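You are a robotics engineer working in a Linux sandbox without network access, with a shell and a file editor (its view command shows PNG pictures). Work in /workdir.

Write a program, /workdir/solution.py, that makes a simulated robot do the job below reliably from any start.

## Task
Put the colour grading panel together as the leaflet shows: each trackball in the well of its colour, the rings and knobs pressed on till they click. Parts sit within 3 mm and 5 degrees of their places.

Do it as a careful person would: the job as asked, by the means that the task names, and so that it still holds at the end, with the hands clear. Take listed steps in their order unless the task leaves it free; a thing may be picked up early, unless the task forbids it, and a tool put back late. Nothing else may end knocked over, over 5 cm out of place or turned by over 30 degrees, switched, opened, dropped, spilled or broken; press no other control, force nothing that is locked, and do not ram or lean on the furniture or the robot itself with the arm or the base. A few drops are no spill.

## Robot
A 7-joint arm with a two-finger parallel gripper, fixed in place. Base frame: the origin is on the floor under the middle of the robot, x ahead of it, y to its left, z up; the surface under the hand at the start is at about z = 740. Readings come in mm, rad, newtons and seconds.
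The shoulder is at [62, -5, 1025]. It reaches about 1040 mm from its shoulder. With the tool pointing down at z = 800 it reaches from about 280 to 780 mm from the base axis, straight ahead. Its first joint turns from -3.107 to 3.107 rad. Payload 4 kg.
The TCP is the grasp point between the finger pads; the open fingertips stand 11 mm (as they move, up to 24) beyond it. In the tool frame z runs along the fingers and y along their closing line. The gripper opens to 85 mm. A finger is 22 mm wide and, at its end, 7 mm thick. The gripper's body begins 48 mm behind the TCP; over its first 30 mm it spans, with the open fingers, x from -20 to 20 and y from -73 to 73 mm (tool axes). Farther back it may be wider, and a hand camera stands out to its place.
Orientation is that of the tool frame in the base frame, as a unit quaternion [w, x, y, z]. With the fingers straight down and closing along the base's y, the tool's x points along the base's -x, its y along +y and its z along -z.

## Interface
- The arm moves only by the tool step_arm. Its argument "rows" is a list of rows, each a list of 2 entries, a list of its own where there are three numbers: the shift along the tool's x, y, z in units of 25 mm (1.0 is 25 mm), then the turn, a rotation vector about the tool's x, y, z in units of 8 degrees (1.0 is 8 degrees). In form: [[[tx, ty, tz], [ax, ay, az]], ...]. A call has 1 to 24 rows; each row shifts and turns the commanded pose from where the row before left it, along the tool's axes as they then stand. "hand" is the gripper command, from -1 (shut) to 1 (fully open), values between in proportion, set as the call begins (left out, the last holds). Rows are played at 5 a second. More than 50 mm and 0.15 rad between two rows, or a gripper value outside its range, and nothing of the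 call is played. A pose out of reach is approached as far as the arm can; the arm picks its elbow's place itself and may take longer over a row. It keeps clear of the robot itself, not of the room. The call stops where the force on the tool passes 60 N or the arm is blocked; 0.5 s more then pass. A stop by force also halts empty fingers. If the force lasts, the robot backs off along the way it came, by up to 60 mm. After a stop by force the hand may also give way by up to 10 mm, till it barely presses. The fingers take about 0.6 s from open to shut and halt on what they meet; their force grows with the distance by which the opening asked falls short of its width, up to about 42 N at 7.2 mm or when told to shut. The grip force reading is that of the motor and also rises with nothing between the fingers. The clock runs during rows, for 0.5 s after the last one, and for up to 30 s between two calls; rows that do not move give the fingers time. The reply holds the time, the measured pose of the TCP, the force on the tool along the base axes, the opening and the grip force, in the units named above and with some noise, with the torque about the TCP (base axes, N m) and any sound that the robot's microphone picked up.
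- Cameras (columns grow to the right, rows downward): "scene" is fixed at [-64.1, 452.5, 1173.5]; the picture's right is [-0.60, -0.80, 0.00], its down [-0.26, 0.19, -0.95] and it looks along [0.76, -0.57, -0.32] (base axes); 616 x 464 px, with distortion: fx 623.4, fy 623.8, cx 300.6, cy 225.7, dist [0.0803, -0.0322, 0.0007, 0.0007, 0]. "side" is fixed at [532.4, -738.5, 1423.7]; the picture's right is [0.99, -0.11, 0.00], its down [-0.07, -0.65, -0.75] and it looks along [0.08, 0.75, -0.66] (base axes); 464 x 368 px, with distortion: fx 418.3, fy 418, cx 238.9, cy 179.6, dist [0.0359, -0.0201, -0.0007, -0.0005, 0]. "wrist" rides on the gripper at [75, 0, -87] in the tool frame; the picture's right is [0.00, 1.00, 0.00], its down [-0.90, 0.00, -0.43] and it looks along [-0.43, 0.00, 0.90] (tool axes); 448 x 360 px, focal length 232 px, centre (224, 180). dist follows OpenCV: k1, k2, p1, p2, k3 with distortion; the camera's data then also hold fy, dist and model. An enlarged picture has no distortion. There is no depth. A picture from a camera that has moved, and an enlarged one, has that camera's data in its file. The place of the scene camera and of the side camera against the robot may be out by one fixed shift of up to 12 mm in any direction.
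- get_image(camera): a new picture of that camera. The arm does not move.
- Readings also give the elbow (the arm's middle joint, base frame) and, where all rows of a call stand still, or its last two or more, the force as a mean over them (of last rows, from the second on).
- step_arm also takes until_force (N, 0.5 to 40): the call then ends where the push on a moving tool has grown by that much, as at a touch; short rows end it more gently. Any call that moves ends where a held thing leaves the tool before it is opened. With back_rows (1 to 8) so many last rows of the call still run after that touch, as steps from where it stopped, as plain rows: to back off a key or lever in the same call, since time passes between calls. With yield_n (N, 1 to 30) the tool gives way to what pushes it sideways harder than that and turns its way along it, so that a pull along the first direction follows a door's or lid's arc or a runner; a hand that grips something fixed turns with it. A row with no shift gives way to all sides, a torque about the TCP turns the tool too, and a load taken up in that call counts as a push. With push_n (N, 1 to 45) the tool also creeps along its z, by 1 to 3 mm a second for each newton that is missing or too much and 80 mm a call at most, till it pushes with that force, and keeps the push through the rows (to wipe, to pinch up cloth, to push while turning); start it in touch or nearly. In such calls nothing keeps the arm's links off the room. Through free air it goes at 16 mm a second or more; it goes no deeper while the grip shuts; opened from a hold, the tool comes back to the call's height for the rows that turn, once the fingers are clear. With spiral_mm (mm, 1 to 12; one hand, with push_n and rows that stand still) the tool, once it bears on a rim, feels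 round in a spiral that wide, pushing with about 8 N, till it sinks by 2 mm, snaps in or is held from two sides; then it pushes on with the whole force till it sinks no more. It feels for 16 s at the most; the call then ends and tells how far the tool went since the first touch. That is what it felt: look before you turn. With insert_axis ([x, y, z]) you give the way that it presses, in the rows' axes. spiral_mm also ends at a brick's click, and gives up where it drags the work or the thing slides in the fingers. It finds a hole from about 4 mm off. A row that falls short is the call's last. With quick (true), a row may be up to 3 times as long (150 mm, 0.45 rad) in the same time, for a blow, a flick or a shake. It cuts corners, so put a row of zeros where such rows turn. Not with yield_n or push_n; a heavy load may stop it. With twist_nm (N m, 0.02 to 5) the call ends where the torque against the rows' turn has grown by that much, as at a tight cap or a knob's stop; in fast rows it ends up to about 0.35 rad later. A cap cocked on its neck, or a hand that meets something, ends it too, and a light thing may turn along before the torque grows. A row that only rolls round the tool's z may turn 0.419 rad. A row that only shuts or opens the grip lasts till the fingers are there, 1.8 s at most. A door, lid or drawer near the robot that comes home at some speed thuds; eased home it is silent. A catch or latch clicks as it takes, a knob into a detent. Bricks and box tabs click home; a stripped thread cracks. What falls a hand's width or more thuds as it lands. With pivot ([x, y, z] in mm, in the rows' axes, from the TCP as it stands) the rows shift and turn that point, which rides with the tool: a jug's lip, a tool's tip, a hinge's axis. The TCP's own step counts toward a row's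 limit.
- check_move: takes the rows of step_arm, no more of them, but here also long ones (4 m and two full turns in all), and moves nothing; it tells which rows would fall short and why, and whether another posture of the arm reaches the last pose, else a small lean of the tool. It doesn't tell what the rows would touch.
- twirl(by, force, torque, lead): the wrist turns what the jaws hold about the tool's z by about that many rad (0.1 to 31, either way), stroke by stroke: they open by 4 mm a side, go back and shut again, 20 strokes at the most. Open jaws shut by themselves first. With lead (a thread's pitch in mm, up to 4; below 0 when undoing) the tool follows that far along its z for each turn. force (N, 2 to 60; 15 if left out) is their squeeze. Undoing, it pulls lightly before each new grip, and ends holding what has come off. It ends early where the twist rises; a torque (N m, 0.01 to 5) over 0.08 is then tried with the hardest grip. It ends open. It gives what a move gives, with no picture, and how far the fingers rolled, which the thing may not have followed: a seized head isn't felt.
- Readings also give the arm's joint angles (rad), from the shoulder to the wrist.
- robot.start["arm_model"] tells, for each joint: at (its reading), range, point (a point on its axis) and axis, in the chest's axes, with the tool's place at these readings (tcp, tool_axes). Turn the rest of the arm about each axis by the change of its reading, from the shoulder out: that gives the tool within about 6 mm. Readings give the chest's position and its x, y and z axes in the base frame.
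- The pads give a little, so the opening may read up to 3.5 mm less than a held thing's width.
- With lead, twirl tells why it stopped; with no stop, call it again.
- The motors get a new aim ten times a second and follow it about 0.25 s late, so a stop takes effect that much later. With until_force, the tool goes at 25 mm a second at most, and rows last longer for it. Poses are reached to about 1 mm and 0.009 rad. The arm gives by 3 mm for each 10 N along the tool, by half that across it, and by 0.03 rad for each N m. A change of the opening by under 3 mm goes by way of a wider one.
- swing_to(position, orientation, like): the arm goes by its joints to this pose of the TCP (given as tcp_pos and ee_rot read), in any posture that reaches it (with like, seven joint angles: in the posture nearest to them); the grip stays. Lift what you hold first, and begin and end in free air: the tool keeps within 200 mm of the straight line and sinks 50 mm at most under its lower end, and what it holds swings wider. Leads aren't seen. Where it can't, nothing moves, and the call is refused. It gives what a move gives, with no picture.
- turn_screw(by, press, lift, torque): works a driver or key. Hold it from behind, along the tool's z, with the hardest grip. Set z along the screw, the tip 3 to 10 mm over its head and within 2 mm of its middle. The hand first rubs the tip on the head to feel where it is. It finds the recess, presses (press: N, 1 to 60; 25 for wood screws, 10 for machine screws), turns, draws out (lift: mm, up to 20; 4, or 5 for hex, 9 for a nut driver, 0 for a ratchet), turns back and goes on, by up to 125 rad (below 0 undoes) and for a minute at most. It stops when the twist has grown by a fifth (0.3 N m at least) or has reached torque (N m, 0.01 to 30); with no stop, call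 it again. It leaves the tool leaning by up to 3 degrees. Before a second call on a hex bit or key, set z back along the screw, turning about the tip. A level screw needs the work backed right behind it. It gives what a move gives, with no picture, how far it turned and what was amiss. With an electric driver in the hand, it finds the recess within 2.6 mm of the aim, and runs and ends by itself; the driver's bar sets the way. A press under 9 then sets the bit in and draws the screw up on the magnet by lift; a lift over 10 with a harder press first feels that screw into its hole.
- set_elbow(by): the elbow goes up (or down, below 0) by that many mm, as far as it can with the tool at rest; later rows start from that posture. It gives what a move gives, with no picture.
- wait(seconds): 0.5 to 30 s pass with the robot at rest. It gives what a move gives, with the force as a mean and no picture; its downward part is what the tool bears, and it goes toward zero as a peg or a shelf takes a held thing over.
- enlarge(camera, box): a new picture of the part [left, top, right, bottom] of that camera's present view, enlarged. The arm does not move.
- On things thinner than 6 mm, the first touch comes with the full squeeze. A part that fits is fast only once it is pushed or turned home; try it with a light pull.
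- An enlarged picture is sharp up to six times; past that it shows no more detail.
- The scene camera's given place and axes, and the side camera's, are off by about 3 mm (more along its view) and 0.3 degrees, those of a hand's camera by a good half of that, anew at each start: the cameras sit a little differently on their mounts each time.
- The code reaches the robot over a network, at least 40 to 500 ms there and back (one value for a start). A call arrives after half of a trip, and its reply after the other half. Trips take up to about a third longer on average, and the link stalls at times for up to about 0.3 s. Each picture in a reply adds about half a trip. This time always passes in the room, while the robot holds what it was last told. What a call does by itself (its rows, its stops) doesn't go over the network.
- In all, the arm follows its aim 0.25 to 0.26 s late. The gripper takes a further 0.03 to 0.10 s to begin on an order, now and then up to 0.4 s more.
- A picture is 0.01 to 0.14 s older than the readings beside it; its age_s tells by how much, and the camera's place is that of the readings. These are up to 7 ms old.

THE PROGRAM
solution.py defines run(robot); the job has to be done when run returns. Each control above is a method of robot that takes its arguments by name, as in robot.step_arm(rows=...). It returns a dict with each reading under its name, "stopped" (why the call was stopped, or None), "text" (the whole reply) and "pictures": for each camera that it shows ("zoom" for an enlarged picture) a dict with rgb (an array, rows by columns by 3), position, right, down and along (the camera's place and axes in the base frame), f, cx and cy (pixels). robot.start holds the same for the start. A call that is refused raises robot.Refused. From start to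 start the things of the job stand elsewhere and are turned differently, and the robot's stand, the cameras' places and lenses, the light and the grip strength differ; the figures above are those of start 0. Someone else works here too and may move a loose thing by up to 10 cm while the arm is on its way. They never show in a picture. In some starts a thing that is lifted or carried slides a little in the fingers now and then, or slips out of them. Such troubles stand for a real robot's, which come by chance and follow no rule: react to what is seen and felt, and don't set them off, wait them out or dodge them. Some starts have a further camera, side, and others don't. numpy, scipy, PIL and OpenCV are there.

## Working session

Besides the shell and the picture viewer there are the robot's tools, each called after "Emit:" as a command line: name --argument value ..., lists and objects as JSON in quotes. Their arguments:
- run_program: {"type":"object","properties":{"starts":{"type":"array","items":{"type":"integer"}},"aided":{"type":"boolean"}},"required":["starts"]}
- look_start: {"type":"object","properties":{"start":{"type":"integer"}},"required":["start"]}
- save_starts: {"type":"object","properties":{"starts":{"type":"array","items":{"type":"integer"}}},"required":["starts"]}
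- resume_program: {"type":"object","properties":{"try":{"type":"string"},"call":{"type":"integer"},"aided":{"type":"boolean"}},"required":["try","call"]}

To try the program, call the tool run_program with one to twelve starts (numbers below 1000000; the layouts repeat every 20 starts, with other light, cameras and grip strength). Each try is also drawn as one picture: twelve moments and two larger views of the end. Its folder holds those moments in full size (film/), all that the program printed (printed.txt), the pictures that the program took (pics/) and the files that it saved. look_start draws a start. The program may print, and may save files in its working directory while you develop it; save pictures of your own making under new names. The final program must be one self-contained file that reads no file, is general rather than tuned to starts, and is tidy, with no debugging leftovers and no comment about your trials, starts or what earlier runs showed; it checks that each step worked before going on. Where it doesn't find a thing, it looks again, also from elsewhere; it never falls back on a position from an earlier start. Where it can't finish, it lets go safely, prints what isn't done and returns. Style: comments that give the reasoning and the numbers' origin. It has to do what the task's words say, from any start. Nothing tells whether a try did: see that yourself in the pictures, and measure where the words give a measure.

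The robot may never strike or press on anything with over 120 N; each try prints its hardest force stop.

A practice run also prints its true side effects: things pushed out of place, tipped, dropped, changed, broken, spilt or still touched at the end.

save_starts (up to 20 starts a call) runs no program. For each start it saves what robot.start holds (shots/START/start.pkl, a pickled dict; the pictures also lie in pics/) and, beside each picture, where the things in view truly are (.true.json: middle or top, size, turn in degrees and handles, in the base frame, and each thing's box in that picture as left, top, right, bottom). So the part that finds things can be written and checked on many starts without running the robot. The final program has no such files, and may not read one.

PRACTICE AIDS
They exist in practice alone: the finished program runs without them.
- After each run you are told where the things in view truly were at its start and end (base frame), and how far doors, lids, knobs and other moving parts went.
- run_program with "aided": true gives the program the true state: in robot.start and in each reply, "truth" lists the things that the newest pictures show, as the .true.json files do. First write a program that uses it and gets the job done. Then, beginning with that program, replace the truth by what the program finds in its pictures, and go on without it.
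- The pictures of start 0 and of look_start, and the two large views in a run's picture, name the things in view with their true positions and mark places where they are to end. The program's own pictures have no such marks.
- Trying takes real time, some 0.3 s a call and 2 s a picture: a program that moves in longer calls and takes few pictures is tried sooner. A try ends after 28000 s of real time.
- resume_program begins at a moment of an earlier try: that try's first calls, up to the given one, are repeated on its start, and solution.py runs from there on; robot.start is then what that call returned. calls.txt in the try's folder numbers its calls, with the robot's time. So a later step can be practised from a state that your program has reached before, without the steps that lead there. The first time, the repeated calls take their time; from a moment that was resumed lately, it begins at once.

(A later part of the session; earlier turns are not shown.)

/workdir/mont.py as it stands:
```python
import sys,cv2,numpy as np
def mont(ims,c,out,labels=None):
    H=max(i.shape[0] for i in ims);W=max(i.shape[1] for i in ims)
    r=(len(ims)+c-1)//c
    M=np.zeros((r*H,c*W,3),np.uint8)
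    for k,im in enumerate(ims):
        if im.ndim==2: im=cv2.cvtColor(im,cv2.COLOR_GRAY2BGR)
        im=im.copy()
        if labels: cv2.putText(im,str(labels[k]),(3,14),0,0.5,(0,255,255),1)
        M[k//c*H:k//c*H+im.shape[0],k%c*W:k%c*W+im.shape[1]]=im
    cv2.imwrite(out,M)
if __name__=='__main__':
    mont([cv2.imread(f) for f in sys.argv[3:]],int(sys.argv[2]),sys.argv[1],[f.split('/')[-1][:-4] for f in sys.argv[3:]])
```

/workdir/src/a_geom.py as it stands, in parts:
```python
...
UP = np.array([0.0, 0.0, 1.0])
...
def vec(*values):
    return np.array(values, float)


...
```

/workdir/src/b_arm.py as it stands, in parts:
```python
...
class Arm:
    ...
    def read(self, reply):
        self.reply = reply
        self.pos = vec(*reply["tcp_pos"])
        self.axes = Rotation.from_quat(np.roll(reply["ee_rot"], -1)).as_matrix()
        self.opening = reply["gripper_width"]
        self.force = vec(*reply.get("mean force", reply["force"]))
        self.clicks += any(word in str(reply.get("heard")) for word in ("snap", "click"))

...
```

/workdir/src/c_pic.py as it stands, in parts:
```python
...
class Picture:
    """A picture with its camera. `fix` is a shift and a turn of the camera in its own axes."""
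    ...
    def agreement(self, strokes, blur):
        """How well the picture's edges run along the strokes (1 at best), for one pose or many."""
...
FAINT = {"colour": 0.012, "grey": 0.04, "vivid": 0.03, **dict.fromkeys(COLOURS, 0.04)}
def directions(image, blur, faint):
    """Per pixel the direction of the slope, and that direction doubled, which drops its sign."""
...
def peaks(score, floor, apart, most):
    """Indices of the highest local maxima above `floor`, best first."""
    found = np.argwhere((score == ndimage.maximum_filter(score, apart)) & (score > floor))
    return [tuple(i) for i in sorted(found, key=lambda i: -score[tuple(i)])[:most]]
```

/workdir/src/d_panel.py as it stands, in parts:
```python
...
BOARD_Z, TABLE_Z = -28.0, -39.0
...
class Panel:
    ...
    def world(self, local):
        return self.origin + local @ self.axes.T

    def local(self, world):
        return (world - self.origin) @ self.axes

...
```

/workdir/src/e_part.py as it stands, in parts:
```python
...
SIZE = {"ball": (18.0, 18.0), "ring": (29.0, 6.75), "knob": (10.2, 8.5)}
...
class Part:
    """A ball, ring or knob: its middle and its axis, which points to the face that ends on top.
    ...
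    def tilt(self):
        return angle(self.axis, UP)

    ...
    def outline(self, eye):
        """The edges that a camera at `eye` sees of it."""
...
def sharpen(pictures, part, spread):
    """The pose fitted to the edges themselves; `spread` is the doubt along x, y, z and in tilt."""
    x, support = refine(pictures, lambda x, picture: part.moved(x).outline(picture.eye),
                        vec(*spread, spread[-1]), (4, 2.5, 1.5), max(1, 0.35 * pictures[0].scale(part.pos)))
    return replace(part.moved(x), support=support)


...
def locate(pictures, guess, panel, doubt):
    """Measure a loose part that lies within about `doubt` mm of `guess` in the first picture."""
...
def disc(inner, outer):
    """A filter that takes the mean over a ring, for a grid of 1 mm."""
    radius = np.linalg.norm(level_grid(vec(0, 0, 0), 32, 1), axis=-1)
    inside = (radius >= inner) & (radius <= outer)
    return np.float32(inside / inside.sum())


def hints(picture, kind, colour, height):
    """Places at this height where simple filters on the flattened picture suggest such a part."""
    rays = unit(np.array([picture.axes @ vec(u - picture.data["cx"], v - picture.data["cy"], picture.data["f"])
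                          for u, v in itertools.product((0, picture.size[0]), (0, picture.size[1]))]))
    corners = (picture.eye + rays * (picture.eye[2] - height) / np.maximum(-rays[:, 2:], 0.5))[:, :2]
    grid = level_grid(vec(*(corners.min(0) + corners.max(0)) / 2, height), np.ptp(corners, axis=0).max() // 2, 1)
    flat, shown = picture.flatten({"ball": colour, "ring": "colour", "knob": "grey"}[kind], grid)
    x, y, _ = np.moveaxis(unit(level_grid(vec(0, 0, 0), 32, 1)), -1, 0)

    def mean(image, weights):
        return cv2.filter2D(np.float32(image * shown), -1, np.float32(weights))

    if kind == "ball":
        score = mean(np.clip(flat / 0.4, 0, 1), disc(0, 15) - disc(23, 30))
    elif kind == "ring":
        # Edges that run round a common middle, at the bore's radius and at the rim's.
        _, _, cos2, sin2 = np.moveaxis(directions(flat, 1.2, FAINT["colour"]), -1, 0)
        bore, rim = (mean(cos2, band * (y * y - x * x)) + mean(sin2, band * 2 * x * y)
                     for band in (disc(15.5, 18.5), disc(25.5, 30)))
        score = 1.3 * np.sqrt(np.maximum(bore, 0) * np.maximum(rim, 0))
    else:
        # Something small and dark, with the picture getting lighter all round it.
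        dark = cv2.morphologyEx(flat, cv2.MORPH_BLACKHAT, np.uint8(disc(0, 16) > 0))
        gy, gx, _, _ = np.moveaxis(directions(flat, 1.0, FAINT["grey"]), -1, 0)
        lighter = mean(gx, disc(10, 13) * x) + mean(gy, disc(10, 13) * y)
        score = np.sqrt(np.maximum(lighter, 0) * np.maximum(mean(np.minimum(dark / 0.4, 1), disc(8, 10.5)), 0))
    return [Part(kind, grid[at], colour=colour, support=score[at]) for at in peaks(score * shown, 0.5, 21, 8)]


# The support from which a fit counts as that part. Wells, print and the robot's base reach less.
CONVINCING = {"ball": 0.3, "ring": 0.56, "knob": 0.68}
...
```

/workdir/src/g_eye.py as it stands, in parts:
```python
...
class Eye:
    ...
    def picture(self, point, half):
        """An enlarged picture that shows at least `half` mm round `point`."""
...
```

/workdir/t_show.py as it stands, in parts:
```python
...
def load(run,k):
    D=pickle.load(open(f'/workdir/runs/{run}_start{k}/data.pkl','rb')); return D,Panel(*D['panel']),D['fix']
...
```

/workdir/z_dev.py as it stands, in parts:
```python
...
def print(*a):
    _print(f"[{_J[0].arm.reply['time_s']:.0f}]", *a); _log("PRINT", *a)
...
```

```bash
cd /workdir && cat z_dev.py && cat t_show.py && cat dev.py && cat rep.py
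```

```text
# ---------------------------------------------------------------- practice logging
import pickle as _pk, time as _t, traceback as _tb
_LOG = open("log.txt", "w")
_PICS = []
_J = [None]
np.set_printoptions(precision=1, suppress=True, linewidth=200)
_print = print
def _log(*a):
    _print(*a, file=_LOG, flush=True)
def print(*a):
    _print(f"[{_J[0].arm.reply['time_s']:.0f}]", *a); _log("PRINT", *a)
FAULTS = False
def _P(p):
    j = _J[0]
    if p is None: return "None"
    return f"{p.name}{j.panel.local(p.pos)} t{p.tilt:.0f} h{heading(p.axis):.0f} s{p.support:.2f}"
class _Proxy:
    def __init__(s, r): s._r = r; s.start = r.start; s.Refused = r.Refused; s.n = 0; s.dropped = []; globals()['_RNG'] = np.random.default_rng(int(r.start['pictures']['wrist']['rgb'].sum()))
    def __getattr__(s, name):
        def call(**k):
            j = _J[0]
            if FAULTS and name == "step_arm" and j.held and len(k["rows"]) > 8 and set(k) == {"rows"} and _RNG.random() < FAULTS * 0.4 ** (j.held.failures - 1) and s.dropped.count(len(j.fitted)) < 1:
                n = int(_RNG.integers(1, len(k["rows"]) - 1)); s.dropped.append(len(j.fitted))
                o = s._r.step_arm(rows=k["rows"][:n]); _log(f"FAULT {j.held.name} at {j.panel.local(vec(*o['tcp_pos']))}")
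                s._r.step_arm(rows=k["rows"][n:n + 2], hand=float((j.arm.opening + 14) / 42.5 - 1))
                o = s._r.step_arm(rows=[STILL] * 2, hand=-1.0); o["stopped"] = "the held thing left the tool"; s.n += 3
            else:
                o = getattr(s._r, name)(**k); s.n += 1
            if name == "enlarge":
                _PICS.append(dict(pic={**o["pictures"]["zoom"], "position": o["pictures"]["zoom"]["position"] - j.eye.offset}, truth=o.get("truth"), pos=j.arm.pos, axes=j.arm.axes, opening=j.arm.opening, held=j.held.__dict__.copy() if j.held else None, call=s.n))
                _log(f"  #{s.n} pic {len(_PICS)-1}")
            else:
                p = vec(*o["tcp_pos"]); p = j.panel.local(p) if j and j.panel else p
                R = Rotation.from_quat(np.roll(o["ee_rot"], -1)).as_matrix()
                opts = {a: (round(b, 2) if isinstance(b, float) else b) for a, b in k.items() if a not in ("rows", "position", "orientation", "like", "insert_axis")}
                extra = o["text"].replace("\n", " ")[:260] if ("spiral_mm" in k or "out of reach" in o["text"]) else (o["stopped"] or "")
                _log(f"  #{s.n} t{o['time_s']:.0f} {name[:5]} {len(k.get('rows', []))} {opts or ''} {p} y{heading(np.cross(UP, R[:, 1])):.0f} l{angle(R[:, 2], -UP):.0f} F{vec(*o['force'])} w{o['gripper_width']} {o.get('heard') or ''} {extra}")
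            return o
        return call
def _wrap(cls, name, show):
    f = getattr(cls, name)
    def g(self, *a, **k):
        before = show(self, a, None, True)
        if before: _log(before)
        r = f(self, *a, **k)
        after = show(self, a, r, False)
        if after: _log(after)
        return r
    setattr(cls, name, g)
def _H(h): return f"held{h.pos} lean{np.degrees(np.arctan2(h.axis[0], -h.axis[2])):.1f} roll{np.degrees(np.arcsin(h.axis[1])):.1f} s{h.support:.2f}"
_wrap(Job, "look_at", lambda s, a, r, b: f"look_at {_P(a[0])}" if b else f" -> {_P(r)}")
_wrap(Job, "look_at_load", lambda s, a, r, b: ("load " if b else " -> ") + _H(s.held))
_wrap(Job, "note", lambda s, a, r, b: None if b else "loose " + "; ".join(_P(p) for p in s.loose))
_wrap(Job, "fit", lambda s, a, r, b: f"===== fit {_P(a[0])}" if b else None)
_wrap(Job, "is_home", lambda s, a, r, b: None if b else f"is_home {r}")
_wrap(Job, "survey", lambda s, a, r, b: None if b else f"panel {s.panel.origin} {s.panel.yaw:.2f} offset {s.eye.offset} fix {s.eye.fix[:3]} {np.degrees(s.eye.fix[3:])}")
for _n in ("set_down", "drop_in", "press_on", "recover", "let_go", "search_near"):
    _wrap(Job, _n, lambda s, a, r, b, n=_n: n if b else None)
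_plan_for = plan_for
def plan_for(arm, room, part, place):
    t = _t.time(); p = _plan_for(arm, room, part, place)
    _log(f"plan {p.cost:.1f}", *((_H(p.grip.held), "slack", p.grip.slack, "slide", p.slide, "pick", _J[0].panel.local(p.pick.pos), "goal", _P(p.goal)) if p.grip else ()), f"{_t.time()-t:.1f}s")
    return p
_spot = spot_panel
def spot_panel(p):
    r = _spot(p); _log("spot", r); return r
_track = track
def track(panel, picture, doubt):
    r = _track(panel, picture, doubt); _log(f"track {r[0].origin - panel.origin} {r[0].yaw - panel.yaw:.2f} s{r[1]:.2f}"); return r
_wrap(Job, "detour", lambda s, a, r, b: f"detour {s.panel.local(r[0][0])}" if r else None)
_init = Job.__init__
def _new(self, robot):
    _J[0] = self; self.panel = self.held = None; _init(self, robot)
Job.__init__ = _new
_run = run
def run(robot):
    try:
        _run(_Proxy(robot))
    except Exception:
        _log(_tb.format_exc()); _print(_tb.format_exc()[-600:])
    finally:
        j = _J[0]
        _pk.dump(dict(pics=_PICS, panel=j.panel and (j.panel.origin, j.panel.yaw), fix=j.eye.fix), open("data.pkl", "wb"))
from dev import *
def load(run,k):
    D=pickle.load(open(f'/workdir/runs/{run}_start{k}/data.pkl','rb')); return D,Panel(*D['panel']),D['fix']
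def show(run,k,ids,out='v/show.png',cols=3):
    D,P,fix=load(run,k); ims=[]
    for i in ids:
        s=D['pics'][i]; pic=Picture(s['pic'],fix)
        st=[]
        if s['held']:
            h=Part(**s['held']).carried(s['pos'],s['axes']); st=h.outline(pic.eye)
        im=draw(pic,st); cv2.putText(im,str(i),(5,20),0,0.7,(0,0,255),2); ims.append(im)
    while len(ims)%cols: ims.append(ims[0]*0)
    cv2.imwrite(out,np.vstack([np.hstack([cv2.resize(m,ims[0].shape[1::-1]) for m in ims[i:i+cols]]) for i in range(0,len(ims),cols)]))
if __name__=='__main__':
    show(sys.argv[1],sys.argv[2],[int(a) for a in sys.argv[3:]])
import json
def things(k):
    out=[]
    for f in sorted(glob.glob(f'/workdir/shots/{k%20}/pics/*.true.json')):
        J=json.load(open(f)); J=J if isinstance(J,list) else J['things']
        out+=[t for t in J if 'centre' in t and not any(t['name']==q['name'] and t['centre']==q['centre'] for q in out)]
    return out
def true_panel(k):
    T=things(k)
    if k%20 in (6,7,8,12): T=[t for s in data(k%20)['shots'] for t in s['truth']]
    for t in T:
        if t['name']=='grading panel': return vec(*t['centre'][:2],779)
    return vec(*[t for t in T if t['name']=='panel parts board'][0]['centre'][:2],779)+[45,0,0]
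import glob,pickle,sys,os,time
exec(''.join(open(f).read() for f in sorted(glob.glob('/workdir/src/*.py'))))
from mont import mont
def data(k): return pickle.load(open(glob.glob(f'/workdir/runs/01[01]_start{k}/data.pkl')[0],'rb'))
KS=[0,1,2,3,5,6,7,8,10,12,13,14,15,16,17,18]
np.set_printoptions(precision=2,suppress=True,linewidth=170)
CAL=pickle.load(open('/workdir/cal.pkl','rb')) if os.path.exists('/workdir/cal.pkl') else None
def cal(k): o,y,f=CAL[k]; return Panel(o,y),f
def truths(D):
    seen=[]
    for s in D['shots'][::-1]:
        for t in s['truth']:
            if 'size' in t and t['size'][0]<100 and all(np.linalg.norm(vec(*t['centre'])-q['centre'])>8 for q in seen) and sum(q['name']==t['name'] for q in seen)<{'panel knob':4,'trackball ring':3}.get(t['name'],1): seen.append(t)
    return seen
def draw(pic,strokes,gamma=0.6,up=1):
    im=np.ascontiguousarray((255*(pic.data['rgb'][...,::-1]/255.)**gamma).astype(np.uint8))
    if up!=1: im=cv2.resize(im,None,fx=up,fy=up,interpolation=cv2.INTER_CUBIC)
    for s in strokes:
        for u,v in zip(pic.project(s.points),np.broadcast_to(s.seen,len(s.points))):
            if v and np.abs(u).max()<3000: cv2.circle(im,tuple(((u*up-0.5)*16).astype(int).tolist()),10,(0,255,255),-1,cv2.LINE_AA,4)
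    return im
import sys,glob,re
for d in sorted(glob.glob(f'runs/{sys.argv[1]}_start*'),key=lambda d:int(d.split('start')[1])):
    L=open(d+'/log.txt').read()
    print(d,'t',re.findall(r' t(\d+) s',L)[-1],'snaps',L.count(' snap'),'spirals',L.count('spiral_mm'),'staged',L.count('set_down'),'reach',L.count('out of reach'),'|',' / '.join(l[6:] for l in L.splitlines() if l.startswith('PRINT'))[:400],'TRACEBACK' if 'Traceback' in L else '')
```

```bash
cd /workdir && ls runs | tail -20 && ls runs/015_start22 && ls runs/015_start22/pics | head -100 && cat runs/015_start22/log.txt | tail -80
```

```text
013_start0
013_start10
013_start12
013_start13
013_start15
013_start16
013_start17
013_start2
013_start3
013_start4
013_start5
013_start9
014_start11
014_start19
015_start21
015_start22
015_start27
015_start29
015_start32
015_start38
calls.txt
data.pkl
film
film.png
log.txt
pics
printed.txt
solution.py
000_scene.json
000_scene.png
000_side.json
000_side.png
000_wrist.json
000_wrist.png
003_zoom.json
003_zoom.png
006_zoom.json
006_zoom.png
008_zoom.json
008_zoom.png
011_zoom.json
011_zoom.png
013_zoom.json
013_zoom.png
015_zoom.json
015_zoom.png
018_zoom.json
018_zoom.png
020_zoom.json
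020_zoom.png
023_zoom.json
023_zoom.png
025_zoom.json
025_zoom.png
028_zoom.json
028_zoom.png
031_zoom.json
031_zoom.png
045_zoom.json
045_zoom.png
049_zoom.json
049_zoom.png
052_zoom.json
052_zoom.png
056_zoom.json
056_zoom.png
059_zoom.json
059_zoom.png
063_zoom.json
063_zoom.png
066_zoom.json
066_zoom.png
070_zoom.json
070_zoom.png
072_zoom.json
072_zoom.png
076_zoom.json
076_zoom.png
079_zoom.json
079_zoom.png
082_zoom.json
082_zoom.png
085_zoom.json
085_zoom.png
088_zoom.json
088_zoom.png
091_zoom.json
091_zoom.png
094_zoom.json
094_zoom.png
097_zoom.json
097_zoom.png
100_zoom.json
100_zoom.png
103_zoom.json
103_zoom.png
106_zoom.json
106_zoom.png
109_zoom.json
109_zoom.png
112_zoom.json
112_zoom.png
115_zoom.json
115_zoom.png
117_zoom.json
117_zoom.png
128_zoom.json
128_zoom.png
129_zoom.json
129_zoom.png
136_zoom.json
136_zoom.png
138_zoom.json
138_zoom.png
151_zoom.json
151_zoom.png
154_zoom.json
154_zoom.png
156_zoom.json
156_zoom.png
168_zoom.json
168_zoom.png
169_zoom.json
169_zoom.png
176_zoom.json
176_zoom.png
178_zoom.json
178_zoom.png
===== fit knob[ 42.  -35.   11.5] t0 h0 s0.00
plan 0.0 held[ 0.   0.  19.4] lean0.0 roll0.0 s0.00 slack 7 slide [0. 0. 0.] pick [-134.7 -162.5   -0.1] goal knob[ 42.  -35.   11.5] t0 h0 s0.00 0.3s
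  #300 t598 step_ 8 {'hand': -0.19} [-136.4 -161.7   58.1] y40 l0 F[0.  0.1 0.6] w34.0  
look_at knob[-134.7 -162.5  -19.5] t0 h0 s0.56
  #301 pic 72
 -> knob[-129.6 -158.3  -19.5] t0 h-134 s0.99
plan 0.0 held[ 0.   0.  19.4] lean0.0 roll0.0 s0.00 slack 7 slide [0. 0. 0.] pick [-129.6 -158.3   -0.1] goal knob[ 42.  -35.   11.5] t0 h0 s0.00 0.4s
  #302 t602 step_ 2 {'hand': -0.19} [-130.4 -159.3   56.5] y40 l0 F[-0.6  0.   0.3] w34.0  
look_at knob[-129.6 -158.3  -19.5] t0 h-134 s0.99
  #303 pic 73
 -> knob[-129.6 -157.8  -19.5] t0 h13 s0.99
plan 0.0 held[ 0.   0.  19.4] lean0.0 roll0.0 s0.00 slack 7 slide [0. 0. 0.] pick [-129.6 -157.8   -0.1] goal knob[ 42.  -35.   11.5] t0 h0 s0.00 0.5s
  #304 t607 step_ 1 {'hand': -0.19} [-130.3 -158.6   41.8] y40 l0 F[-0.1 -1.   0.1] w34.0  
  #305 t608 step_ 3 {'until_force': 6} [-129.7 -158.1   29.6] y40 l0 F[ 0.7 -0.4  0.1] w34.0  
  #306 t609 step_ 3 {'until_force': 6} [-128.8 -158.2   15.7] y40 l0 F[0.3 0.2 0.1] w34.0  
  #307 t610 step_ 4 {'until_force': 6} [-129.4 -157.2   -0.5] y40 l0 F[ 0.8 -0.6 -0.8] w34.0  
  #308 t612 step_ 2 {'hand': -1.0} [-129.4 -157.2   -0.5] y40 l0 F[ 0.8 -0.2 -0.6] w20.5  
  #309 t613 step_ 2 {'until_force': 12} [-129.4 -157.7    5.5] y40 l0 F[ 0.2 -0.3  0.2] w20.5  
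press_on
  #310 t616 step_ 14  [ 43.3 -36.   55.2] y40 l0 F[ 0.3 -0.3 -0.5] w20.5  
  #311 pic 74
track [-0.   0.5  0. ] 0.07 s0.82
load held[-0.5  0.  19. ] lean-0.0 roll-0.0 s0.99
  #312 pic 75
 -> held[-0.5  0.2 18.3] lean-0.4 roll-0.2 s1.05
  #313 t618 step_ 2 {'until_force': 6} [ 42.3 -35.4  49.1] y40 l0 F[ 0.6  0.1 -0.3] w20.5  
  #314 t619 step_ 1 {'until_force': 9} [ 42.1 -34.1  45.7] y40 l0 F[0.7 0.7 0. ] w20.5  
  #315 t620 step_ 1 {'until_force': 9} [ 42.2 -34.5  40.4] y40 l0 F[-0.4 -0.3  0. ] w20.5  
  #316 t623 step_ 12 {'until_force': 9} [ 42.3 -34.7  29.8] y40 l0 F[0.9 0.3 0.3] w20.5 snap stopped in row 12: the force on the tool changed by as much as was asked; the commanded pose now lies on the row's line, as far along as the tool got
  #317 t624 step_ 1  [ 42.4 -34.7  29.7] y40 l1 F[ 0.5 -0.4 -0.1] w20.5  
let_go
  #318 t625 step_ 2 {'hand': -0.31} [ 42.4 -34.7  29.7] y40 l1 F[-0.2 -0.5 -0.1] w29.1  
  #319 t626 step_ 5  [ 41.2 -35.   57.1] y40 l1 F[-0.6  0.6  0.1] w29.1  
===== fit knob[  42.  -105.    11.5] t0 h0 s0.00
  #320 t629 step_ 11 {'hand': 1.0} [-171.5  218.6  254. ] y25 l5 F[-0.6  0.3  0.4] w85.4  
  #321 pic 76
  #322 t632 step_ 7 {'hand': 1.0} [-104.1   16.7  255.2] y25 l10 F[-0.7 -0.8  0.5] w85.4  
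  #323 pic 77
  #324 t634 step_ 7 {'hand': 1.0} [-105.4 -211.   250.8] y25 l10 F[1.  0.6 0.3] w85.4  
  #325 pic 78
  #326 t636 step_ 7 {'hand': 1.0} [ 107.5 -209.6  251.5] y25 l10 F[ 0.1 -0.5 -0.2] w85.4  
  #327 pic 79
  #328 t638 step_ 7 {'hand': 1.0} [ 61.4  -0.2 256. ] y25 l0 F[-0.6 -0.6  0.2] w85.4  
  #329 pic 80
  #330 t641 step_ 7 {'hand': 1.0} [ -5.3 197.9 248. ] y25 l15 F[-0.5 -0.2 -0.1] w85.4  
  #331 pic 81
loose ring[-168.2 -303.2  -23.9] t17 h-107 s0.79; blue ball[-29.6  84.8   5. ] t0 h0 s0.88
detour [-99.9 159.3 243.8]
  #332 t676 step_ 16 {'hand': 1.0} [-130.6  246.6  240.9] y-50 l20 F[-0.3  0.1 -0.2] w85.4  
  #333 pic 82
  #334 t678 step_ 8 {'hand': 1.0} [-236.1   18.7  252.5] y-25 l10 F[ 0.2 -0.2 -0.4] w85.4  
  #335 pic 83
  #336 t682 step_ 10 {'hand': 1.0} [-238.4 -303.3  252.4] y-25 l10 F[-0.1 -0.2 -0.2] w85.4  
  #337 pic 84
  #338 t684 step_ 9 {'hand': 1.0} [  57.9 -305.   251.4] y-25 l10 F[-0.2  0.1 -0.2] w85.4  
  #339 pic 85
  #340 t687 step_ 10 {'hand': 1.0} [ 57.1  19.1 253.1] y-25 l10 F[ 0.2 -0.6  0.6] w85.4  
  #341 pic 86
  #342 t691 step_ 10 {'hand': 1.0} [-97.9 321.7 171.2] y0 l45 F[-0.1 -0.1  0.4] w85.4  
  #343 pic 87
loose ring[-168.2 -303.2  -23.9] t17 h-107 s0.79; blue ball[-29.6  84.8   5. ] t0 h0 s0.88
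PRINT Giving up: no knob is to be seen.
  #344 t722 step_ 12 {'hand': 1.0} [-37.6 -38.  200.1] y45 l10 F[ 0.3 -0.4 -0.7] w85.4  
  #345 pic 88
track [-0.  -0.7 -0. ] -0.02 s1.00
  #346 pic 89
is_home True
  #347 pic 90
is_home True
  #348 pic 91
is_home True
  #349 pic 92
is_home True
  #350 pic 93
is_home True
  #351 pic 94
is_home True
  #352 pic 95
is_home True
PRINT Not done: blue ball, ring, knob
```

```bash
cd /workdir && python t_show.py 015 22 56 57 58 80 81 88 && cp v/show.png v/s22.png && python t_show.py 015 32 58 59 68 69 70 && grep -n "FAULT\|PRINT\|pic 5[5-9]\|pic 6[0-9]\|pic 70" runs/015_start32/log.txt | tail -40
```

```text
70:FAULT green ball at [-68.7 -26.6  63.8]
76:PRINT Trying again: the green ball slipped out.
129:FAULT red ball at [-30.9 -84.8  64.7]
135:PRINT Trying again: the red ball slipped out.
152:PRINT Trying again: there is no safe grip on the red ball.
164:PRINT Trying again: there is no safe grip on the red ball.
176:PRINT Trying again: there is no safe grip on the red ball.
188:PRINT Trying again: there is no safe grip on the red ball.
200:PRINT Trying again: there is no safe grip on the red ball.
212:PRINT Trying again: there is no safe grip on the red ball.
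224:PRINT Trying again: there is no safe grip on the red ball.
236:PRINT Trying again: there is no safe grip on the red ball.
248:PRINT Trying again: there is no safe grip on the red ball.
260:PRINT Trying again: there is no safe grip on the red ball.
272:PRINT Trying again: there is no safe grip on the red ball.
313:PRINT Trying again: the ring slipped out.
366:  #211 pic 55
369:  #212 pic 56
383:  #221 pic 57
394:FAULT knob at [ 29.3 202.4  37.6]
398:  #233 pic 58
401:  #235 pic 59
403:PRINT Trying again: the knob slipped out.
407:  #238 pic 60
412:  #240 pic 61
425:  #250 pic 62
428:  #251 pic 63
442:  #260 pic 64
453:  #268 pic 65
456:  #269 pic 66
470:  #278 pic 67
481:FAULT knob at [ 5.7 20.4 62.6]
485:  #290 pic 68
488:  #292 pic 69
490:PRINT Trying again: the knob slipped out.
494:  #295 pic 70
522:PRINT Giving up: no knob is to be seen.
557:PRINT Trying again: the knob is no longer where it was.
610:PRINT Not done: red ball, ring, knob
```

View /workdir/v/s22.png

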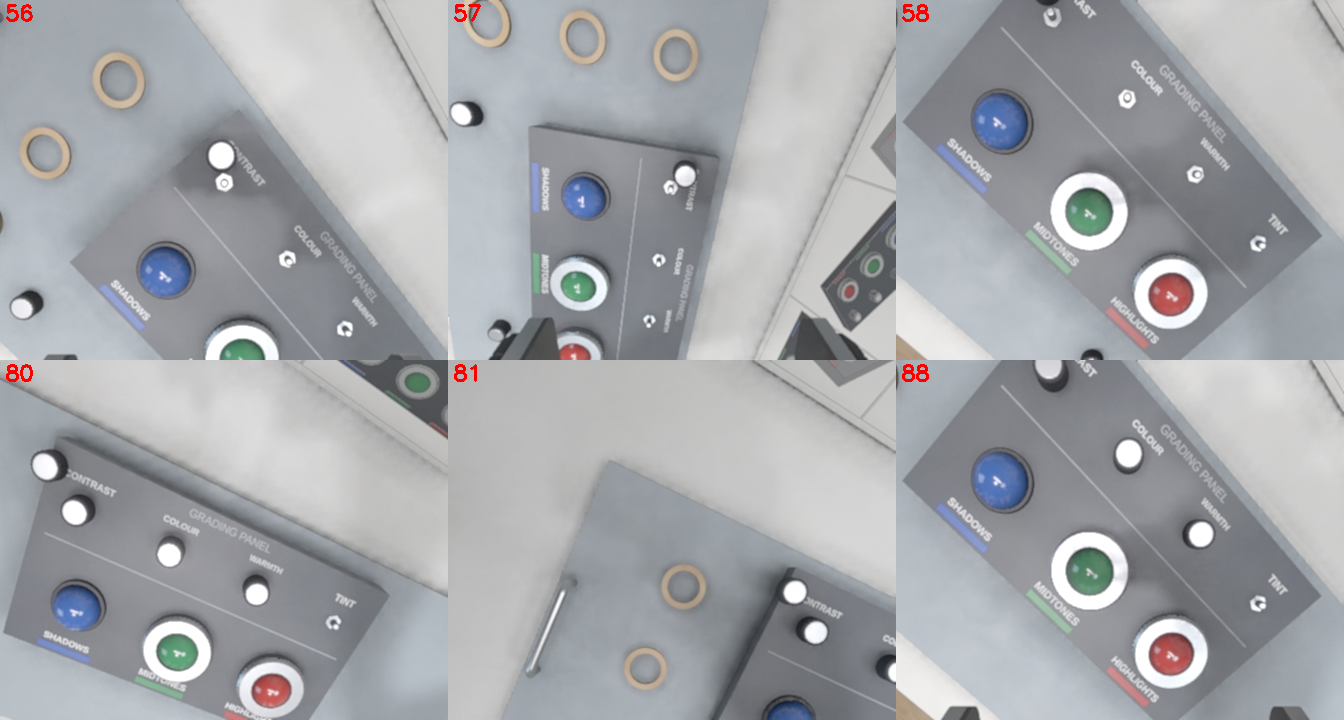

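View /workdir/v/show.png

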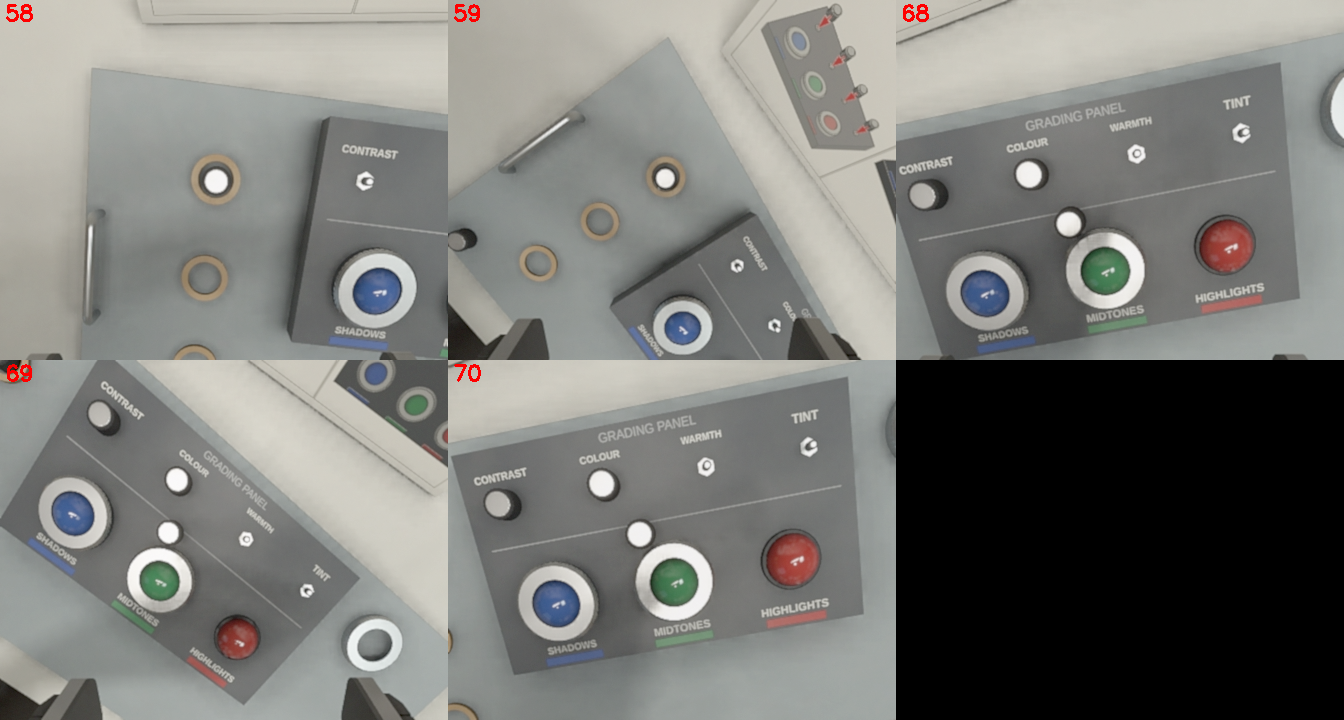

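```bash
cd /workdir && cat > t_k.py <<'EOF'
from t_show import *
cases=[('015',22,[56,57,80,81],vec(61,132,8.5)),('015',32,[58,59],vec(29,204,-19.5)),('015',32,[68,69,70],vec(6,17,8.5))]
for run,k,ids,true in cases:
    D,P,fix=load(run,k); P=replace(P,first=P)
    level=0 if true[2]>0 else BOARD_Z
    pics=[Picture(D['pics'][i]['pic'],fix) for i in ids]
    for i,pic in zip(ids,pics):
        H=hints(pic,'knob','',P.origin[2]+level+10)
        print(k,i,[(P.local(h.pos)[:2].round().tolist(),round(float(h.support),2)) for h in H])
        p=locate([pic],Part('knob',P.world(true)),P,3.5)
        print('   locate',P.local(p.pos),p.tilt.round(),round(p.support,2))
    p=locate(pics[:2],Part('knob',P.world(true)),P,3.5)
    print('  both',P.local(p.pos),p.tilt.round(),round(p.support,2))
EOF
OMP_NUM_THREADS=1 python t_k.py
```

```text
22 56 [([32.0, 196.0], 0.81), ([-36.0, 196.0], 0.7), ([-23.0, 96.0], 0.7), ([33.0, 122.0], 0.65), ([-124.0, 132.0], 0.61), ([70.0, 125.0], 0.6), ([74.0, 109.0], 0.57), ([73.0, 34.0], 0.56)]
   locate [ 51.44 119.82   8.5 ] 0.0 0.62
22 57 [([30.0, 202.0], 0.79), ([-23.0, 98.0], 0.7), ([200.0, -12.0], 0.7), ([-38.0, 202.0], 0.69), ([250.0, 23.0], 0.69), ([211.0, 39.0], 0.69), ([230.0, 88.0], 0.68), ([219.0, 58.0], 0.67)]
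   locate [ 51.47 133.    10.2 ] 90.0 0.57
22 80 [([76.0, 122.0], 0.7), ([-35.0, -79.0], 0.66), ([74.0, -118.0], 0.62), ([50.0, 103.0], 0.61), ([50.0, -32.0], 0.61), ([201.0, -68.0], 0.61), ([-33.0, 7.0], 0.58), ([45.0, -119.0], 0.58)]
   locate [ 61.54 132.38   8.5 ] 0.0 0.9
22 81 [([31.0, 206.0], 0.87), ([-38.0, 206.0], 0.72), ([47.0, 118.0], 0.7), ([65.0, 147.0], 0.68), ([74.0, 115.0], 0.66), ([74.0, 100.0], 0.65), ([42.0, 48.0], 0.6), ([19.0, 147.0], 0.55)]
   locate [ 61.81 131.49   8.5 ] 0.0 0.65
  both [ 50.57 130.42  10.2 ] 90.0 0.38
32 58 [([30.0, 204.0], 0.7), ([75.0, 90.0], 0.66), ([-42.0, 80.0], 0.65), ([72.0, 127.0], 0.62), ([-79.0, 292.0], 0.54), ([-1.0, 85.0], 0.52), ([-10.0, 289.0], 0.51)]
   locate [ 29.58 204.57 -19.5 ] 0.0 0.53
32 59 [([167.0, 251.0], 0.72), ([61.0, 2.0], 0.71), ([-159.0, 262.0], 0.69), ([-42.0, 80.0], 0.67), ([29.0, 205.0], 0.67), ([71.0, 129.0], 0.65), ([75.0, 91.0], 0.64), ([202.0, 238.0], 0.63)]
   locate [ 29.68 204.87 -19.5 ] 0.0 0.42
  both [ 28.81 205.58 -18.17] 8.0 0.49
32 68 [([-34.0, -73.0], 0.71), ([68.0, -121.0], 0.67), ([1.0, 1.0], 0.63), ([-36.0, 92.0], 0.62), ([-14.0, 119.0], 0.62), ([-35.0, 7.0], 0.61), ([-49.0, 119.0], 0.61), ([26.0, 118.0], 0.61)]
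   locate [ 6.27 17.22  8.5 ] 0.0 0.82
32 69 [([-35.0, -72.0], 0.74), ([-3.0, -206.0], 0.69), ([183.0, -51.0], 0.68), ([68.0, -119.0], 0.68), ([188.0, -89.0], 0.67), ([45.0, -189.0], 0.64), ([27.0, 120.0], 0.63), ([-47.0, 121.0], 0.63)]
   locate [ 5.24  0.43 10.2 ] 90.0 0.59
32 70 [([68.0, -120.0], 0.68), ([-34.0, -72.0], 0.68), ([6.0, 18.0], 0.65), ([42.0, 36.0], 0.64), ([73.0, 96.0], 0.64), ([-34.0, 8.0], 0.63), ([-67.0, 121.0], 0.63), ([-16.0, 121.0], 0.63)]
   locate [ 6.14 17.3   8.5 ] 0.0 0.81
  both [ 6.28 17.28  8.5 ] 0.0 0.66
```

```bash
cd /workdir && for k in 4 12; do echo == $k; grep -n -B7 -A3 "slipped" runs/013_start$k/log.txt | cut -c1-220; done; grep -l "left the tool" runs/01[234]*/log.txt
```

```text
== 4
308-  #214 t377 step_ 2 {'until_force': 12} [-203.8 -274.6   -4.1] y0 l0 F[ 0.3 -0.8  0.4] w20.5  
309-press_on
310-  #215 t380 step_ 21  [ -95.7 -165.9   61.3] y0 l0 F[0.  3.1 0.7] w0.0  stopped in row 12: the held thing left the tool; the commanded pose is now the measured one
311-search_near
312-  #216 t382 step_ 5 {'hand': 1.0} [-144.4 -151.9  202.9] y-19 l10 F[-0.4 -1.2  0.5] w85.1  
313-  #217 pic 40
314-loose knob[-134.8 -162.2  -17.8] t90 h-19 s0.66; knob[-209.2 -222.1  -30.5] t180 h-159 s0.85
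315:PRINT Again: the knob slipped out.
316-recover
317-  #218 t385 step_ 2  [-144.3 -152.   202.5] y-19 l10 F[ 0.7 -0.5  1. ] w85.1  
318-plan 17.8 held[-6.   0.  23.9] lean-110.0 roll0.0 s0.00 slack 4 slide [0. 0. 0.] pick [-219.4 -239.8  -16.7] goal knob[-135.  -234.   -17.8] t90 h-27 s0.85 13.7s
== 12
179-  #125 t197 step_ 2 {'until_force': 12} [-149.9 -295.5   -0.6] y-40 l0 F[ 0.2  0.2 -0.9] w56.7  
180-press_on
181-  #126 t199 step_ 20  [-135.1 -253.3   60.6] y-36 l0 F[1.2 1.5 0.1] w0.1  stopped in row 8: the held thing left the tool; the commanded pose is now the measured one
182-search_near
183-  #127 t201 step_ 5 {'hand': 1.0} [-176.  -224.   205.8] y-35 l10 F[-0.2 -0.1 -0.3] w84.7  
184-  #128 pic 26
185-loose knob[-164.1  263.   -19.5] t0 h-47 s0.97; knob[-120.  -145.1  -19.5] t0 h172 s0.97; knob[-148.1  -38.1  -19.5] t0 h30 s0.89; knob[ 31.3 203.2 -19.5] t0 h-105 s0.83; ring[  44.8 -197.9  -21.2] t0 h0 s0.66; ring[
186:PRINT Again: the ring slipped out.
187-recover
188-  #129 t203 step_ 2  [-175.9 -224.1  205.3] y-35 l10 F[ 0.1 -0.5 -0.2] w84.7  
189-plan 0.0 held[ 0.   0.  15.6] lean0.0 roll0.0 s0.00 slack 7 slide [0. 0. 0.] pick [-149.5 -292.7   -5.7] goal ring[-30.   0.   7.] t0 h0 s0.00 0.2s
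runs/013_start12/log.txt
runs/013_start4/log.txt
```

```bash
cd /workdir && cp -r src v/src_v2 && python - <<'EOF'
import re
p='src/e_part.py'; s=open(p).read()
old=s[s.index("    if kind == \"ball\":\n        score = mean(np.clip"):s.index("# The support from which a fit counts")]
new='''    def best(score, floor, most):
        return [Part(kind, grid[at], colour=colour, support=score[at]) for at in peaks(score * shown, floor, 21, most)]

    if kind == "ball":
        return best(mean(np.clip(flat / 0.4, 0, 1), disc(0, 15) - disc(23, 30)), 0.5, 8)
    if kind == "ring":
        # Edges that run round a common middle, at the bore's radius and at the rim's.
        _, _, cos2, sin2 = np.moveaxis(directions(flat, 1.2, FAINT["colour"]), -1, 0)
        bore, rim = (mean(cos2, band * (y * y - x * x)) + mean(sin2, band * 2 * x * y)
                     for band in (disc(15.5, 18.5), disc(25.5, 30)))
        return best(1.3 * np.sqrt(np.maximum(bore, 0) * np.maximum(rim, 0)), 0.5, 8)
    # Something small and dark, with the picture getting lighter all round it.
    dark = mean(np.minimum(cv2.morphologyEx(flat, cv2.MORPH_BLACKHAT, np.uint8(disc(0, 16) > 0)) / 0.4, 1), disc(8, 10.5))
    gy, gx, _, _ = np.moveaxis(directions(flat, 1.0, FAINT["grey"]), -1, 0)
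    body, cap = (mean(gx, band * x) + mean(gy, band * y) for band in (disc(10, 13), -disc(7.5, 9.5)))
    # On the dark panel only the bright cap of an upright knob stands out. It lies 7 mm over the grid.
    caps = [replace(hint, pos=hint.pos + 7 * (picture.eye - hint.pos) / (picture.eye[2] - height) - SIZE[kind][1] * UP)
            for hint in best(cap, 0.6, 8)]
    return best(np.sqrt(np.maximum(body, 0) * np.maximum(dark, 0)), 0.5, 8) + caps


'''
s=s.replace(old,new); open(p,'w').write(s)
EOF
cat > t_k.py <<'EOF'
from t_show import *
cases=[('015',22,[56,57,80,81],vec(61,132,8.5)),('015',32,[58,59],vec(29,204,-19.5)),('015',32,[68,69,70],vec(6,17,8.5))]
for run,k,ids,true in cases:
    D,P,fix=load(run,k); P=replace(P,first=P)
    level=0 if true[2]>0 else BOARD_Z
    pics=[Picture(D['pics'][i]['pic'],fix) for i in ids]
    for i,pic in zip(ids,pics):
        H=[h for h in hints(pic,'knob','',P.origin[2]+level+10) if abs(h.pos[2]-P.origin[2]-level-10)>0.1]
        out=[]
        for h in H:
            f=sharpen([pic],h,(3,3,1e-3,1e-5)); o=f.outline(pic.eye)
            out.append((P.local(h.pos)[:2].round().tolist(),round(float(h.support),2),'fit',round(f.support,2),round(float(pic.agreement(o,1.5)),2),'cap',round(float(pic.agreement(o[:1],1.5)),2),round(float(pic.agreement(h.outline(pic.eye)[:1],1.5)),2)))
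        print(k,i); [print('    ',*o) for o in out]
EOF
OMP_NUM_THREADS=1 python t_k.py
```

```text
22 56
     [51.0, 119.0] 0.99 fit 0.92 0.47 cap 1.0 1.0
     [-34.0, 194.0] 0.69 fit 0.31 0.44 cap 0.62 0.71
     [-25.0, 84.0] 0.68 fit 0.29 0.14 cap 0.58 0.67
     [32.0, 194.0] 0.66 fit 0.39 0.65 cap 0.55 0.69
     [-121.0, 131.0] 0.61 fit 0.48 0.88 cap 0.88 0.84
22 57
     [52.0, 120.0] 0.98 fit 0.84 0.47 cap 0.99 0.99
     [-24.0, 85.0] 0.71 fit 0.25 0.21 cap 0.43 0.76
     [-25.0, 1.0] 0.7 fit 0.25 0.49 cap 0.61 0.79
     [-40.0, -61.0] 0.67 fit 0.27 0.22 cap 0.74 0.75
     [-36.0, 201.0] 0.67 fit 0.46 0.61 cap 0.61 0.7
     [42.0, -26.0] 0.66 fit 0.19 0.24 cap 0.79 0.9
     [-100.0, 201.0] 0.66 fit 0.34 0.27 cap 0.57 0.66
     [-122.0, 138.0] 0.66 fit 0.49 0.87 cap 0.92 0.93
22 80
     [41.0, 106.0] 0.99 fit 0.82 0.64 cap 0.99 0.99
     [41.0, -36.0] 0.99 fit 0.83 0.49 cap 0.99 0.99
     [41.0, 36.0] 0.98 fit 0.93 0.49 cap 0.99 0.99
     [62.0, 132.0] 0.98 fit 0.91 0.9 cap 0.99 0.99
     [-23.0, 84.0] 0.68 fit 0.25 0.19 cap 0.68 0.69
     [-24.0, -85.0] 0.65 fit 0.24 0.26 cap 0.64 0.74
     [-9.0, -71.0] 0.63 fit 0.24 0.27 cap 0.65 0.66
22 81
     [42.0, 104.0] 0.99 fit 0.83 0.53 cap 0.99 0.99
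     [61.0, 132.0] 0.99 fit 0.81 0.5 cap 0.99 0.99
32 58
     [30.0, 204.0] 0.99 fit 0.71 0.39 cap 1.0 1.0
     [-43.0, 204.0] 0.75 fit 0.46 0.43 cap 0.63 0.78
     [-31.0, 74.0] 0.72 fit 0.2 0.33 cap 0.59 0.73
     [-15.0, 90.0] 0.61 fit 0.24 0.29 cap 0.63 0.63
32 59
     [30.0, 205.0] 0.99 fit 0.66 0.16 cap 1.0 1.0
     [42.0, 27.0] 0.72 fit 0.19 0.33 cap 0.92 0.94
     [-31.0, 75.0] 0.7 fit 0.25 0.33 cap 0.5 0.76
     [-42.0, 205.0] 0.67 fit 0.51 0.4 cap 0.44 0.75
     [42.0, 100.0] 0.67 fit 0.14 0.39 cap 0.84 0.96
     [-162.0, 263.0] 0.64 fit 0.99 0.77 cap 0.7 0.83
     [-115.0, 206.0] 0.64 fit 0.35 0.29 cap 0.23 0.7
     [-14.0, 86.0] 0.62 fit 0.34 0.31 cap 0.65 0.65
32 68
     [6.0, 17.0] 0.99 fit 1.0 0.64 cap 1.0 1.0
     [42.0, 35.0] 0.99 fit 0.98 0.81 cap 1.0 0.99
     [42.0, 105.0] 0.97 fit 0.95 0.84 cap 0.99 0.99
     [-25.0, -0.0] 0.77 fit 0.25 0.23 cap 0.76 0.77
     [-24.0, 83.0] 0.77 fit 0.27 0.26 cap 0.64 0.77
     [-24.0, -83.0] 0.64 fit 0.22 0.13 cap 0.51 0.63
32 69
     [42.0, 35.0] 0.99 fit 0.91 0.51 cap 1.0 0.99
     [7.0, 18.0] 0.99 fit 0.84 0.32 cap 0.99 0.99
     [42.0, 107.0] 0.99 fit 0.97 0.8 cap 0.99 0.99
     [-26.0, 0.0] 0.76 fit 0.32 0.24 cap 0.79 0.8
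     [-25.0, 84.0] 0.74 fit 0.27 0.37 cap 0.61 0.76
     [-24.0, -84.0] 0.67 fit 0.3 0.04 cap 0.7 0.72
     [-183.0, 23.0] 0.6 fit 0.16 0.05 cap 0.64 0.64
32 70
     [6.0, 17.0] 0.99 fit 1.0 0.62 cap 1.0 1.0
     [42.0, 36.0] 0.99 fit 0.94 0.8 cap 1.0 1.0
     [42.0, 106.0] 0.98 fit 0.95 0.85 cap 0.99 0.99
     [-25.0, 83.0] 0.77 fit 0.29 0.33 cap 0.74 0.78
     [-25.0, -0.0] 0.74 fit 0.33 0.3 cap 0.67 0.75
     [-25.0, -84.0] 0.66 fit 0.3 0.18 cap 0.5 0.67
```

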